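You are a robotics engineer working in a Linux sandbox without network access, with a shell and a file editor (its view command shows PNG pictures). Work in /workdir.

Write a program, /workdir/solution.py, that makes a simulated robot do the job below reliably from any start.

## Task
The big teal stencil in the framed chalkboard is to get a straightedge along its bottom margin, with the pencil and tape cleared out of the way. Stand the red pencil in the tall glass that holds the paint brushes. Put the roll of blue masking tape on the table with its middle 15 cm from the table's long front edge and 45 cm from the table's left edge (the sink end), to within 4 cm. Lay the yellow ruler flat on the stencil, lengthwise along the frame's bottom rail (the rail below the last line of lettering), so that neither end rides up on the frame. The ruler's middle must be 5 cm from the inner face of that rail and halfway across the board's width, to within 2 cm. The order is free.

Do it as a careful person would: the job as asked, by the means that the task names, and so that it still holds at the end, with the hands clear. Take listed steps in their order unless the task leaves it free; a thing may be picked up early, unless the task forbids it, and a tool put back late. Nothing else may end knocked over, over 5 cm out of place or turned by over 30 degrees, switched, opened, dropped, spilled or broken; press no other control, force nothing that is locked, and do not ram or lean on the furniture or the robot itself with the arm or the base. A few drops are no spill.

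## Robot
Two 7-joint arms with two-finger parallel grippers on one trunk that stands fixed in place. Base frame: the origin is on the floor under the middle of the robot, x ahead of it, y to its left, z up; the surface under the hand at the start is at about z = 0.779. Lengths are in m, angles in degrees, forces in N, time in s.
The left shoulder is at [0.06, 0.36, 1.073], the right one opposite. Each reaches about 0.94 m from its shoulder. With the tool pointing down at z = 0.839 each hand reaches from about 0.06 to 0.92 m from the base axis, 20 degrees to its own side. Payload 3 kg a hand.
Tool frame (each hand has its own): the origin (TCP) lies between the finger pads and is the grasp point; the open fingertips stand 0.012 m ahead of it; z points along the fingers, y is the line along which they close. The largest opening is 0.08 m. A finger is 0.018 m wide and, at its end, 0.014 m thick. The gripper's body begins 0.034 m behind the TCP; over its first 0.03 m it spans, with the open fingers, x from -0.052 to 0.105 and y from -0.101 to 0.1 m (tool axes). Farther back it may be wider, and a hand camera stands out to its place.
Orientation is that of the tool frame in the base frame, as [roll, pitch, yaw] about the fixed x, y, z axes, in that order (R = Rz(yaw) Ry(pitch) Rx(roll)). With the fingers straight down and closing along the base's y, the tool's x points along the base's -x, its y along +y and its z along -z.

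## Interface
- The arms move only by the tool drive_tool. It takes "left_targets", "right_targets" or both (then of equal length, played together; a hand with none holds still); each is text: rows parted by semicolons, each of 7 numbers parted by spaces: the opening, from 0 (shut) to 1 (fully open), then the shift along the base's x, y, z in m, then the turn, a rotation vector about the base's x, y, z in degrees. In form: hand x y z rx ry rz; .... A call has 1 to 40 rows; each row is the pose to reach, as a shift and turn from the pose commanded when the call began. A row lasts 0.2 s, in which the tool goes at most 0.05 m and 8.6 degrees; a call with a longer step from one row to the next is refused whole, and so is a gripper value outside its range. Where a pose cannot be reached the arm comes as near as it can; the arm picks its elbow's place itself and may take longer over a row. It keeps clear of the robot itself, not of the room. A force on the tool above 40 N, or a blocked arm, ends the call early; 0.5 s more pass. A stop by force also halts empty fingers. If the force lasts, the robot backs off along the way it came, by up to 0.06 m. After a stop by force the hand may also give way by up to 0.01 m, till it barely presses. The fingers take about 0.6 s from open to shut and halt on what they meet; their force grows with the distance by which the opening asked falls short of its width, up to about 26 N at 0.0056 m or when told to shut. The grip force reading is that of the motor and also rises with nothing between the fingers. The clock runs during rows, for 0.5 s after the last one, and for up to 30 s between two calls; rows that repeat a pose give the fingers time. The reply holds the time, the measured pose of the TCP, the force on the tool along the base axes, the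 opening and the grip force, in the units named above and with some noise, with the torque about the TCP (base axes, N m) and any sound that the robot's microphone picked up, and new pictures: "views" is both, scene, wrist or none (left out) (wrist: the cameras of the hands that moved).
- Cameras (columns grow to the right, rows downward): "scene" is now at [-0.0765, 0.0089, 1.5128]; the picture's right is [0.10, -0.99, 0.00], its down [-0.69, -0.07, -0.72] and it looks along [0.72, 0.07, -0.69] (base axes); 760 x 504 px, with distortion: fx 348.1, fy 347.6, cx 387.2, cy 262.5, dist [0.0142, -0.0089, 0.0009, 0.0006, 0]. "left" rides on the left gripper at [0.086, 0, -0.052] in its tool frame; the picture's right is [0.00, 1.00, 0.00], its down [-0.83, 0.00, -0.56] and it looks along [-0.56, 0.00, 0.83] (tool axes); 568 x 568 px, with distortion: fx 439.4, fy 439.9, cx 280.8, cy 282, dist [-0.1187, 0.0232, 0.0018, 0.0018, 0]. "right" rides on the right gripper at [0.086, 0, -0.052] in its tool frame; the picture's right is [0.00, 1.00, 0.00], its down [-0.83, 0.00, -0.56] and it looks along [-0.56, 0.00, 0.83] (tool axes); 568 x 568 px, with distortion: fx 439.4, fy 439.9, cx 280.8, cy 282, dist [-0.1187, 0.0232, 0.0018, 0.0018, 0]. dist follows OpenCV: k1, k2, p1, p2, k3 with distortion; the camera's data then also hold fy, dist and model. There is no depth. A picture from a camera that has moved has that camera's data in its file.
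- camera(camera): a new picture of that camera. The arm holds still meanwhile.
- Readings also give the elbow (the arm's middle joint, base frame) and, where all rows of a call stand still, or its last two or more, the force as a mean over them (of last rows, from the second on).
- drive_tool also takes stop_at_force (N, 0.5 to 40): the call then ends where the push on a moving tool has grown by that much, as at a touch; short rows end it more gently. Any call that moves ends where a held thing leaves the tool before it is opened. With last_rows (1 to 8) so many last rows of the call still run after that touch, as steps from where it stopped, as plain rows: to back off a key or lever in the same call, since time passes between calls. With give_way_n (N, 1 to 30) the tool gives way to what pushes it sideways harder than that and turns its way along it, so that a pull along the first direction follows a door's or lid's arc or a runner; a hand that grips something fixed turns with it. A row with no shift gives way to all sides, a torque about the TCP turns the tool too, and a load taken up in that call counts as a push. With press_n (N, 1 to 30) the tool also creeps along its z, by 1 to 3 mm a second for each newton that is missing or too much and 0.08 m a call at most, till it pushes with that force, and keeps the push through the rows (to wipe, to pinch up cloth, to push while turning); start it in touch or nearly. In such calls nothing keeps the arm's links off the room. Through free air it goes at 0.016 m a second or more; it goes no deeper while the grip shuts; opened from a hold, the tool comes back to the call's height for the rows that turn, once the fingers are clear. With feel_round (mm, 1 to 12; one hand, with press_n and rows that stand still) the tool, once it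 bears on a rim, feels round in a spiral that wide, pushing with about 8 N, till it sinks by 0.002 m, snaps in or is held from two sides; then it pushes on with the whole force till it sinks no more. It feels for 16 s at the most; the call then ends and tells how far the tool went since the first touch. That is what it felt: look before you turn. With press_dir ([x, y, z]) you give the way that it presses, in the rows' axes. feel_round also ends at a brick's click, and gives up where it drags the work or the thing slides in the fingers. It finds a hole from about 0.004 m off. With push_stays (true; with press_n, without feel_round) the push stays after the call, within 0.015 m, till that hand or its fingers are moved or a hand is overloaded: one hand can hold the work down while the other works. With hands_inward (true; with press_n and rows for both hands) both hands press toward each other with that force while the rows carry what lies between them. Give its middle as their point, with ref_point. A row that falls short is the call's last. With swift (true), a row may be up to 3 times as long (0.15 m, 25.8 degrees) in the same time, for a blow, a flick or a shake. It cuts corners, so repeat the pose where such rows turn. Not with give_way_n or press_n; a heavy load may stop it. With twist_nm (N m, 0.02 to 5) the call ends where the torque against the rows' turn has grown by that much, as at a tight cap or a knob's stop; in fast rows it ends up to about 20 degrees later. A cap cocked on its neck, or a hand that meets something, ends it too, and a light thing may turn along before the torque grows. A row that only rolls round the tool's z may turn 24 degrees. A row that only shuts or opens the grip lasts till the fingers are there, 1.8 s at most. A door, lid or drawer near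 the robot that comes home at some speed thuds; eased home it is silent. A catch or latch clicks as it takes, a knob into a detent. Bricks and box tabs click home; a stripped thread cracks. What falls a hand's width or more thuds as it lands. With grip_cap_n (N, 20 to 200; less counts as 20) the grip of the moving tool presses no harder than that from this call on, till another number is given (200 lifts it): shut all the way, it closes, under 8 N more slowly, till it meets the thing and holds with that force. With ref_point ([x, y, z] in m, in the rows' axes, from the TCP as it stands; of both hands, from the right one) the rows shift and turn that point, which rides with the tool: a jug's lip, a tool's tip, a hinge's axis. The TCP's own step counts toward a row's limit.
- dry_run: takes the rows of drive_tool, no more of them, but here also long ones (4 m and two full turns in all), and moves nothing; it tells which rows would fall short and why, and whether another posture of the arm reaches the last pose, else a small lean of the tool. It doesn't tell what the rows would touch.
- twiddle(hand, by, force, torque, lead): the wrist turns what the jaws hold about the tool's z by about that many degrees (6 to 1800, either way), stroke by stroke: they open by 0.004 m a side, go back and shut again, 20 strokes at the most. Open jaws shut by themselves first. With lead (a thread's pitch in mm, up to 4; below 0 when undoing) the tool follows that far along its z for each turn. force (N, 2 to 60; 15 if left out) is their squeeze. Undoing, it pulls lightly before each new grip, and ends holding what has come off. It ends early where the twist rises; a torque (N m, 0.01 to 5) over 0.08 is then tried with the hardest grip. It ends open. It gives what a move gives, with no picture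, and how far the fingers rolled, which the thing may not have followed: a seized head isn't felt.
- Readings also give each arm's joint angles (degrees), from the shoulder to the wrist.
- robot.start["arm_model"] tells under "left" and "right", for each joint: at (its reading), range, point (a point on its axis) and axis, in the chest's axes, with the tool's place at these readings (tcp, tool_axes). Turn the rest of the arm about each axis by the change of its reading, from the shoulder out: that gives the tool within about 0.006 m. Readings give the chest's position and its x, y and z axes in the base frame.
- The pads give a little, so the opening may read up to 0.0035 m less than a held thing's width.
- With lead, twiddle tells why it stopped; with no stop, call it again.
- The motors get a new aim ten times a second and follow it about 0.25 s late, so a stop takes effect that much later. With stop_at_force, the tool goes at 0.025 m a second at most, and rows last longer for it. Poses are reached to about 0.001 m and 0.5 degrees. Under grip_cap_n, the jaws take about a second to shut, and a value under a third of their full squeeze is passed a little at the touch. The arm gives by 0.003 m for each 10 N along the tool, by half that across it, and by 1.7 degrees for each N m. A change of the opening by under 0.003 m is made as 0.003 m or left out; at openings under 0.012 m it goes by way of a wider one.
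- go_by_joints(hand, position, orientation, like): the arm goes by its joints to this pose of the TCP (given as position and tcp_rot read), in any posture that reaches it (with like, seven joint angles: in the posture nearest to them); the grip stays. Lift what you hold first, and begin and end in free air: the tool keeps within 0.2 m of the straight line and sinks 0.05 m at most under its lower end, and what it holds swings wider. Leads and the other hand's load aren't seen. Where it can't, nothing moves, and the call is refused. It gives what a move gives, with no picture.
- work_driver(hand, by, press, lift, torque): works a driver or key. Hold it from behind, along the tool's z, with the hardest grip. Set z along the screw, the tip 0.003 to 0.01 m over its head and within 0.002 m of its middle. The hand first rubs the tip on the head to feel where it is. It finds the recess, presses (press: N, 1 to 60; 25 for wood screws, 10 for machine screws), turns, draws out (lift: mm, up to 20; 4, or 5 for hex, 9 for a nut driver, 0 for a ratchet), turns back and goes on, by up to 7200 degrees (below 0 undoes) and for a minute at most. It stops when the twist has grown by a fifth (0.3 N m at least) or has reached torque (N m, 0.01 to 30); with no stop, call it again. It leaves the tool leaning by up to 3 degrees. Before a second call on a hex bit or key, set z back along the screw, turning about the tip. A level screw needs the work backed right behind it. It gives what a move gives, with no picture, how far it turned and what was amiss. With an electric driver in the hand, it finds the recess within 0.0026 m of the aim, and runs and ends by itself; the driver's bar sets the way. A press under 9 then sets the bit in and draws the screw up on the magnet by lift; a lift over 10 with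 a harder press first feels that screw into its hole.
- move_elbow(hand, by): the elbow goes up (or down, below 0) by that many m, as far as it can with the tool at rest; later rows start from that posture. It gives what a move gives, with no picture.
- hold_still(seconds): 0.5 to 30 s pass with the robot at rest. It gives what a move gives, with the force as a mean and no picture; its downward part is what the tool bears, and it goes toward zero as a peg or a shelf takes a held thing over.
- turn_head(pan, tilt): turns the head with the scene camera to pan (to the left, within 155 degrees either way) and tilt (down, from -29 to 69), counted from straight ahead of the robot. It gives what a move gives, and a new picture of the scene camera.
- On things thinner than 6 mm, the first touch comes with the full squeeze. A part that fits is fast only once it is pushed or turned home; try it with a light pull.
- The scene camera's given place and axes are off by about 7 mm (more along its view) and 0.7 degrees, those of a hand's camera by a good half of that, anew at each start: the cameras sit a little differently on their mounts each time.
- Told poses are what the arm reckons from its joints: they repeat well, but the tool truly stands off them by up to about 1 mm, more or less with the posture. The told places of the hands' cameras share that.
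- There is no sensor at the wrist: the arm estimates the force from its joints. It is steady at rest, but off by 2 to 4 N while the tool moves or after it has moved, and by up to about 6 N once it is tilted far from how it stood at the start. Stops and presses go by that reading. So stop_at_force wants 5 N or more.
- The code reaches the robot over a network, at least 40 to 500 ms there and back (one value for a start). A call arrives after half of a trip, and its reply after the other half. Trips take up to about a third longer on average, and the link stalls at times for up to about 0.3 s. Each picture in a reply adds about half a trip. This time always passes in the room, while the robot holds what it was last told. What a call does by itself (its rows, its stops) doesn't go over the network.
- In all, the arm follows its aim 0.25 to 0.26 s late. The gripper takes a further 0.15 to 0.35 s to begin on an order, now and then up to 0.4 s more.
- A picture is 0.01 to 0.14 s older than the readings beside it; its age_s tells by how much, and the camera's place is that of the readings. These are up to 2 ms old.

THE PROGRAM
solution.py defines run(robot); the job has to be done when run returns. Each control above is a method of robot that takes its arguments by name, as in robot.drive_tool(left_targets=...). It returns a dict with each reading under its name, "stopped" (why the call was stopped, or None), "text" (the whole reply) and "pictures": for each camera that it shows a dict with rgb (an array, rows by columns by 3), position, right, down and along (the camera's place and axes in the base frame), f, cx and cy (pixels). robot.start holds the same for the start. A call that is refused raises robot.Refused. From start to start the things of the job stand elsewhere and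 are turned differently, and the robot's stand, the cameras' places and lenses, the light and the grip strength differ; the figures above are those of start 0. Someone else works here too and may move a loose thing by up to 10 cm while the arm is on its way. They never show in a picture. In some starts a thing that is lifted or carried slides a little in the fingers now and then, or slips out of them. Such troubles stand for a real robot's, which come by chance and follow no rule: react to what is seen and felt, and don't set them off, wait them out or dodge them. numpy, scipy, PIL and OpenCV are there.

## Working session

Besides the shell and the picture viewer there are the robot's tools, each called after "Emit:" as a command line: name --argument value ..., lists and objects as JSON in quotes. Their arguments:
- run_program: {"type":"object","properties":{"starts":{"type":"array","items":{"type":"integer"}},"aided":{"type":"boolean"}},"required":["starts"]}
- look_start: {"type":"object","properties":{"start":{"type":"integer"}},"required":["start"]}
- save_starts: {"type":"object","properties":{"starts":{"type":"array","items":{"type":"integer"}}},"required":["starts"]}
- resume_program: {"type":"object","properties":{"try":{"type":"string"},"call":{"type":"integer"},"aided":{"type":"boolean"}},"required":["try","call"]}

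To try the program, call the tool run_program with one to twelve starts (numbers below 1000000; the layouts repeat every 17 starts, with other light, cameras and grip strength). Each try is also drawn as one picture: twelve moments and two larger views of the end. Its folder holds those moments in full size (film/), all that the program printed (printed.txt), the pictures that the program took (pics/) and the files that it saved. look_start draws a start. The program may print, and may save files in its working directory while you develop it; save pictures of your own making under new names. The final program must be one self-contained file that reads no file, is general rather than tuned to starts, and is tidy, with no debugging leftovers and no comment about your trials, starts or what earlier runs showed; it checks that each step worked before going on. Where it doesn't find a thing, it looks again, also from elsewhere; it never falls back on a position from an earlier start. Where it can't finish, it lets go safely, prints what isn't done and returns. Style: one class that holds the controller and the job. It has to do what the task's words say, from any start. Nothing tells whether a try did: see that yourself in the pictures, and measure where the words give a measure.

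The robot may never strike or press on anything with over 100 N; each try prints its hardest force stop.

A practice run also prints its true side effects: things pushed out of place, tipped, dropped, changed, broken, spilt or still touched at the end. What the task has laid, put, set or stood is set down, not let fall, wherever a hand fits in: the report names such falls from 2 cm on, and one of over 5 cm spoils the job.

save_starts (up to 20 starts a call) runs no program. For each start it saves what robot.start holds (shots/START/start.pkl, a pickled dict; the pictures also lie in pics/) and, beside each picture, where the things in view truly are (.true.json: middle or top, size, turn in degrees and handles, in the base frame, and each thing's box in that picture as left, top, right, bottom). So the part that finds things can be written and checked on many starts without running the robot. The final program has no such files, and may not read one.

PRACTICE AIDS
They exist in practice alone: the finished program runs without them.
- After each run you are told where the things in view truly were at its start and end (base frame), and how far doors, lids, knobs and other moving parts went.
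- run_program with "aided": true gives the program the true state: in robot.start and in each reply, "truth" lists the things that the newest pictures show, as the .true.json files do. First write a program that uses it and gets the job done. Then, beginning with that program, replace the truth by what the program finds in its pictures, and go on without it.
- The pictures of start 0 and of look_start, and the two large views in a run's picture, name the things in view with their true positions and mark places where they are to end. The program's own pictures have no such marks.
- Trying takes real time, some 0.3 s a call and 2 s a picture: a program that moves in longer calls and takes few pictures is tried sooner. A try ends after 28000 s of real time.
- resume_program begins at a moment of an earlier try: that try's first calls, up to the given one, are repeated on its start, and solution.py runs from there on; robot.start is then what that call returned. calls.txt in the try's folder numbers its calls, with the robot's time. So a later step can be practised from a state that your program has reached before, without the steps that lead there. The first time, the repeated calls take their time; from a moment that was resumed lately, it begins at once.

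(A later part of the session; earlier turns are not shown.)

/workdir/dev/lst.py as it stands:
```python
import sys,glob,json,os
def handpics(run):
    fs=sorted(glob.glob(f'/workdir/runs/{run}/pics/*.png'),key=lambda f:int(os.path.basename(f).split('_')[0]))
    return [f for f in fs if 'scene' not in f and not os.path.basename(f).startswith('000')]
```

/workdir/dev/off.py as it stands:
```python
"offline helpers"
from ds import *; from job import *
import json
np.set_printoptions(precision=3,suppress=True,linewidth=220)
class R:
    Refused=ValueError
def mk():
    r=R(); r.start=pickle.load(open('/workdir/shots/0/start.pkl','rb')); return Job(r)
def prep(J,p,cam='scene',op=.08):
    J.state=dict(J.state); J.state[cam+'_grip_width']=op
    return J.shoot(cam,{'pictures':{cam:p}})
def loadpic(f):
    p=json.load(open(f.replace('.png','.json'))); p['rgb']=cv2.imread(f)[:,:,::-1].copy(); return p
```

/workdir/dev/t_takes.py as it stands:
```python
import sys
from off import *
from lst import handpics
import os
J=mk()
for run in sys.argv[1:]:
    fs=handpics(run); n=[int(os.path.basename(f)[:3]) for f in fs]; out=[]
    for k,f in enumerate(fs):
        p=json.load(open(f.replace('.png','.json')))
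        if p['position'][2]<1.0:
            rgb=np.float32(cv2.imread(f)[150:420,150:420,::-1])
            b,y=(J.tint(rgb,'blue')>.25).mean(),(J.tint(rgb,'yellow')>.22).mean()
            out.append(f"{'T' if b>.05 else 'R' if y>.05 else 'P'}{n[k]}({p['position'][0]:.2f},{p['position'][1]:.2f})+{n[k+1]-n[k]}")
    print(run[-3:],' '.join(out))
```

Emit:
run_program --starts '[312,313,314,315,316]' --aided false

```text
start 312: the program ran to its end; ended at 227 s after 149 calls; force stops 0; side effects: none; picture: runs/023_start312/film.png
truly, at the start (base frame, m): pencil middle [0.681, -0.12, 0.792], turned -70.0 degrees; tall glass middle [0.44, -0.402, 0.854], turned -165.0 degrees; masking tape middle [0.7, 0.07, 0.801], turned -90.0 degrees; wooden table leaf top [0.41, -0.08, 0.779], turned -90.0 degrees; ruler middle [0.425, 0.0, 0.78], turned -85.0 degrees; screen transfer middle [0.753, -0.05, 0.789], its own corners [[0.606, 0.178, 0.789], [0.606, -0.279, 0.789], [0.9, -0.279, 0.789], [0.9, 0.178, 0.789]], 99% lying open; art brush middle [0.457, -0.413, 0.903], turned -71.0 degrees; art brush middle [0.448, -0.422, 0.905], turned -68.0 degrees; art brush middle [0.422, -0.413, 0.905], turned -147.0 degrees; art brush middle [0.431, -0.422, 0.905], turned -116.0 degrees; red paste jar middle [0.664, -0.353, 0.802], turned 5.0 degrees
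truly, at the end (base frame, m): pencil middle [0.454, -0.4, 0.877], turned 142.0 degrees; tall glass middle [0.44, -0.402, 0.854], turned -165.0 degrees; masking tape middle [0.41, 0.302, 0.791], turned -91.0 degrees; wooden table leaf top [0.41, -0.08, 0.779], turned -90.0 degrees; ruler middle [0.659, -0.051, 0.79], turned -90.0 degrees; screen transfer middle [0.753, -0.05, 0.789], its own corners [[0.606, 0.178, 0.789], [0.606, -0.279, 0.789], [0.9, -0.279, 0.789], [0.9, 0.178, 0.789]], 99% lying open; art brush middle [0.431, -0.422, 0.905], turned -116.0 degrees; art brush middle [0.448, -0.422, 0.905], turned -68.0 degrees; art brush middle [0.422, -0.413, 0.905], turned -147.0 degrees; art brush middle [0.457, -0.413, 0.903], turned -71.0 degrees

start 313: the program ran to its end; ended at 294 s after 197 calls; force stops 0; side effects: none; picture: runs/023_start313/film.png
truly, at the start (base frame, m): pencil middle [0.681, -0.17, 0.792], turned -70.0 degrees; tall glass middle [0.33, -0.459, 0.854], turned -129.0 degrees; masking tape middle [0.7, 0.02, 0.801], turned -90.0 degrees; wooden table leaf top [0.41, -0.13, 0.779], turned -90.0 degrees; ruler middle [0.365, -0.119, 0.78], turned -85.0 degrees; screen transfer middle [0.753, -0.1, 0.789], its own corners [[0.606, 0.128, 0.789], [0.606, -0.329, 0.789], [0.9, -0.329, 0.789], [0.9, 0.128, 0.789]], 99% lying open; art brush middle [0.35, -0.458, 0.903], turned -34.0 degrees; art brush middle [0.349, -0.47, 0.905], turned -31.0 degrees; art brush middle [0.334, -0.48, 0.905], turned -79.0 degrees; art brush middle [0.322, -0.479, 0.905], turned -110.0 degrees; red paste jar middle [0.664, -0.403, 0.802], turned 5.0 degrees; red paste lid middle [0.633, -0.481, 0.788], turned -90.0 degrees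; yellow paste jar middle [0.738, -0.398, 0.802], turned 5.0 degrees
truly, at the end (base frame, m): pencil middle [0.323, -0.442, 0.878], turned -94.0 degrees; tall glass middle [0.33, -0.459, 0.854], turned -129.0 degrees; masking tape middle [0.41, 0.248, 0.791], turned -87.0 degrees; wooden table leaf top [0.41, -0.13, 0.779], turned -90.0 degrees; ruler middle [0.661, -0.1, 0.79], turned -90.0 degrees; screen transfer middle [0.753, -0.1, 0.789], its own corners [[0.606, 0.128, 0.789], [0.606, -0.329, 0.789], [0.9, -0.329, 0.789], [0.9, 0.128, 0.789]], 99% lying open; art brush middle [0.334, -0.48, 0.905], turned -79.0 degrees; art brush middle [0.349, -0.47, 0.905], turned -31.0 degrees; art brush middle [0.322, -0.479, 0.905], turned -110.0 degrees; art brush middle [0.35, -0.458, 0.903], turned -34.0 degrees

start 314: the program ran to its end; ended at 260 s after 187 calls; force stops 0; side effects: none; picture: runs/023_start314/film.png
truly, at the start (base frame, m): pencil middle [0.631, -0.12, 0.792], turned -70.0 degrees; tall glass middle [0.379, -0.371, 0.854], turned -121.0 degrees; masking tape middle [0.65, 0.07, 0.801], turned -90.0 degrees; wooden table leaf top [0.36, -0.08, 0.779], turned -90.0 degrees; ruler middle [0.306, 0.054, 0.78], turned -85.0 degrees; screen transfer middle [0.703, -0.05, 0.789], its own corners [[0.556, 0.178, 0.789], [0.556, -0.279, 0.789], [0.85, -0.279, 0.789], [0.85, 0.178, 0.789]], 99% lying open; art brush middle [0.398, -0.367, 0.903], turned -26.0 degrees; art brush middle [0.399, -0.38, 0.905], turned -23.0 degrees; art brush middle [0.386, -0.391, 0.905], turned -71.0 degrees; art brush middle [0.374, -0.392, 0.905], turned -102.0 degrees; red paste jar middle [0.614, -0.353, 0.802], turned 5.0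 degrees; yellow paste jar middle [0.688, -0.348, 0.802], turned 5.0 degrees; red paste lid middle [0.583, -0.431, 0.788], turned -90.0 degrees; yellow paste lid middle [0.681, -0.427, 0.788], turned -90.0 degrees; white paste jar middle [0.761, -0.37, 0.802], turned 5.0 degrees
truly, at the end (base frame, m): pencil middle [0.371, -0.357, 0.878], turned -76.0 degrees; tall glass middle [0.379, -0.371, 0.854], turned -121.0 degrees; masking tape middle [0.368, 0.299, 0.791], turned -90.0 degrees; wooden table leaf top [0.36, -0.08, 0.779], turned -90.0 degrees; ruler middle [0.611, -0.05, 0.79], turned -90.0 degrees; screen transfer middle [0.703, -0.05, 0.789], its own corners [[0.556, 0.178, 0.789], [0.556, -0.279, 0.789], [0.85, -0.279, 0.789], [0.85, 0.178, 0.789]], 99% lying open; art brush middle [0.386, -0.391, 0.905], turned -71.0 degrees; art brush middle [0.374, -0.392, 0.905], turned -103.0 degrees; art brush middle [0.399, -0.38, 0.905], turned -23.0 degrees; art brush middle [0.398, -0.367, 0.903], turned -26.0 degrees; small squeegee middle [0.56, -0.575, 0.782], turned 94.0 degrees

start 315: the program ran to its end; ended at 227 s after 155 calls; force stops 0; side effects: none; picture: runs/023_start315/film.png
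truly, at the start (base frame, m): pencil middle [0.731, -0.17, 0.792], turned -70.0 degrees; tall glass middle [0.544, -0.514, 0.854], turned 123.0 degrees; masking tape middle [0.75, 0.02, 0.801], turned -90.0 degrees; wooden table leaf top [0.46, -0.13, 0.779], turned -90.0 degrees; ruler middle [0.543, -0.141, 0.78], turned -85.0 degrees; screen transfer middle [0.803, -0.1, 0.789], its own corners [[0.656, 0.129, 0.789], [0.656, -0.328, 0.789], [0.95, -0.328, 0.789], [0.95, 0.129, 0.789]], 99% lying open; art brush middle [0.528, -0.501, 0.905], turned 141.0 degrees; art brush middle [0.523, -0.511, 0.905], turned 172.0 degrees; art brush middle [0.527, -0.528, 0.905], turned -139.0 degrees; art brush middle [0.539, -0.533, 0.903], turned -143.0 degrees
truly, at the end (base frame, m): pencil middle [0.534, -0.518, 0.877], turned 13.0 degrees; tall glass middle [0.544, -0.514, 0.854], turned 123.0 degrees; masking tape middle [0.462, 0.248, 0.791], turned -89.0 degrees; wooden table leaf top [0.46, -0.13, 0.779], turned -90.0 degrees; ruler middle [0.707, -0.101, 0.79], turned -90.0 degrees; screen transfer middle [0.803, -0.1, 0.789], its own corners [[0.656, 0.129, 0.789], [0.656, -0.328, 0.789], [0.95, -0.328, 0.789], [0.95, 0.129, 0.789]], 99% lying open; art brush middle [0.527, -0.528, 0.905], turned -139.0 degrees; art brush middle [0.523, -0.511, 0.905], turned 172.0 degrees; art brush middle [0.539, -0.533, 0.903], turned -143.0 degrees; art brush middle [0.528, -0.501, 0.905], turned 141.0 degrees

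start 316: the program ran to its end; ended at 256 s after 186 calls; force stops 0; side effects: none; picture: runs/023_start316/film.png
truly, at the start (base frame, m): pencil middle [0.731, -0.17, 0.792], turned -70.0 degrees; tall glass middle [0.368, -0.315, 0.854], turned -81.0 degrees; masking tape middle [0.75, 0.02, 0.801], turned -90.0 degrees; wooden table leaf top [0.46, -0.13, 0.779], turned -90.0 degrees; ruler middle [0.525, -0.061, 0.78], turned -85.0 degrees; screen transfer middle [0.803, -0.1, 0.789], its own corners [[0.656, 0.129, 0.789], [0.656, -0.328, 0.789], [0.95, -0.328, 0.789], [0.95, 0.129, 0.789]], 99% lying open; art brush middle [0.386, -0.326, 0.905], turned -32.0 degrees; art brush middle [0.389, -0.309, 0.905], turned 16.0 degrees; art brush middle [0.377, -0.334, 0.905], turned -63.0 degrees; art brush middle [0.38, -0.299, 0.903], turned 13.0 degrees; red paste jar middle [0.714, -0.403, 0.802], turned 5.0 degrees; red paste lid middle [0.683, -0.481, 0.788], turned -90.0 degrees; yellow paste jar middle [0.788, -0.398, 0.802], turned 5.0 degrees; yellow paste lid middle [0.781, -0.477, 0.788], turned -90.0 degrees
truly, at the end (base frame, m): pencil middle [0.355, -0.307, 0.878], turned -59.0 degrees; tall glass middle [0.368, -0.315, 0.854], turned -81.0 degrees; masking tape middle [0.461, 0.248, 0.791], turned -89.0 degrees; wooden table leaf top [0.46, -0.13, 0.779], turned -90.0 degrees; ruler middle [0.708, -0.101, 0.79], turned -90.0 degrees; screen transfer middle [0.803, -0.1, 0.789], its own corners [[0.656, 0.129, 0.789], [0.656, -0.328, 0.789], [0.95, -0.328, 0.789], [0.95, 0.129, 0.789]], 99% lying open; art brush middle [0.377, -0.334, 0.905], turned -63.0 degrees; art brush middle [0.386, -0.326, 0.905],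 turned -32.0 degrees; art brush middle [0.389, -0.309, 0.905], turned 17.0 degrees; art brush middle [0.38, -0.299, 0.903], turned 13.0 degrees
```

```bash
cd /workdir; md5sum solution.py dev/job.py runs/022_start300/solution.py runs/023_start316/solution.py; for s in $(seq 312 316); do echo "$s printed: $(cat runs/023_start$s/printed.txt)"; done; cd dev; python t_takes.py $(for s in $(seq 312 316); do echo 023_start$s; done)
```

```text
840a18976c1587fc1f795d377bb9c84c  solution.py
840a18976c1587fc1f795d377bb9c84c  dev/job.py
840a18976c1587fc1f795d377bb9c84c  runs/022_start300/solution.py
840a18976c1587fc1f795d377bb9c84c  runs/023_start316/solution.py
312 printed: 
313 printed: 
314 printed: 
315 printed: 
316 printed: 
312 T68(0.61,0.02)+20 P106(0.63,0.03)+12 R140(0.42,0.09)+19
313 T72(0.62,-0.03)+18 T98(0.33,0.19)+7 T113(0.36,0.33)+21 P151(0.63,-0.02)+19 R194(0.36,-0.03)+19
314 T64(0.56,0.02)+22 P104(0.58,0.02)+17 R143(0.30,0.14)+7 R160(0.29,0.03)+14 R181(0.31,0.04)+19
315 T69(0.66,0.07)+23 P109(0.68,-0.02)+12 R146(0.53,-0.06)+21
316 T72(0.66,0.07)+20 P110(0.68,-0.02)+14 P135(0.67,-0.01)+21 R180(0.52,0.02)+19
```

View /workdir/runs/023_start316/film.png

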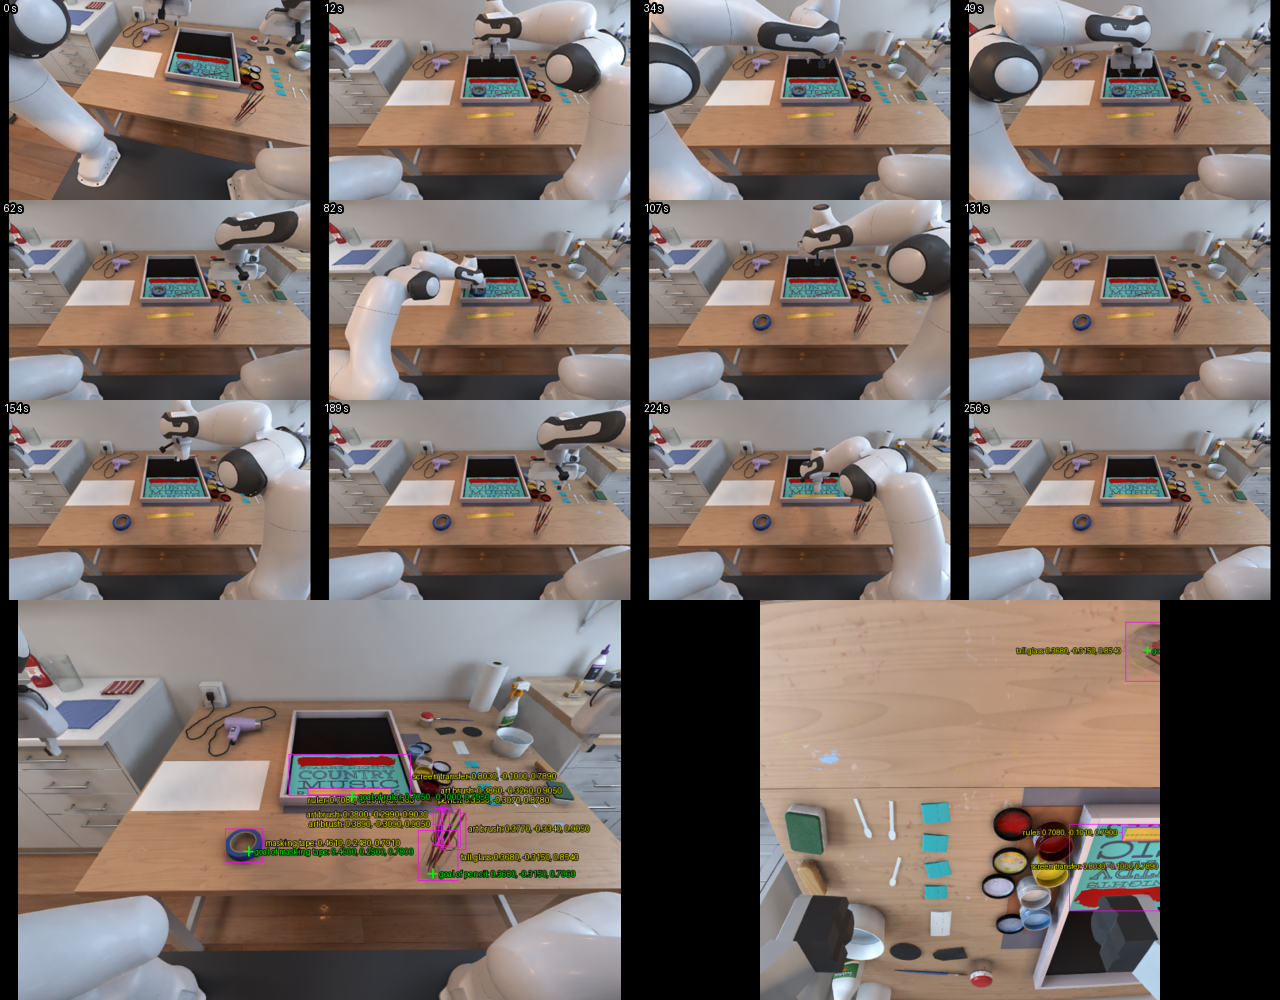

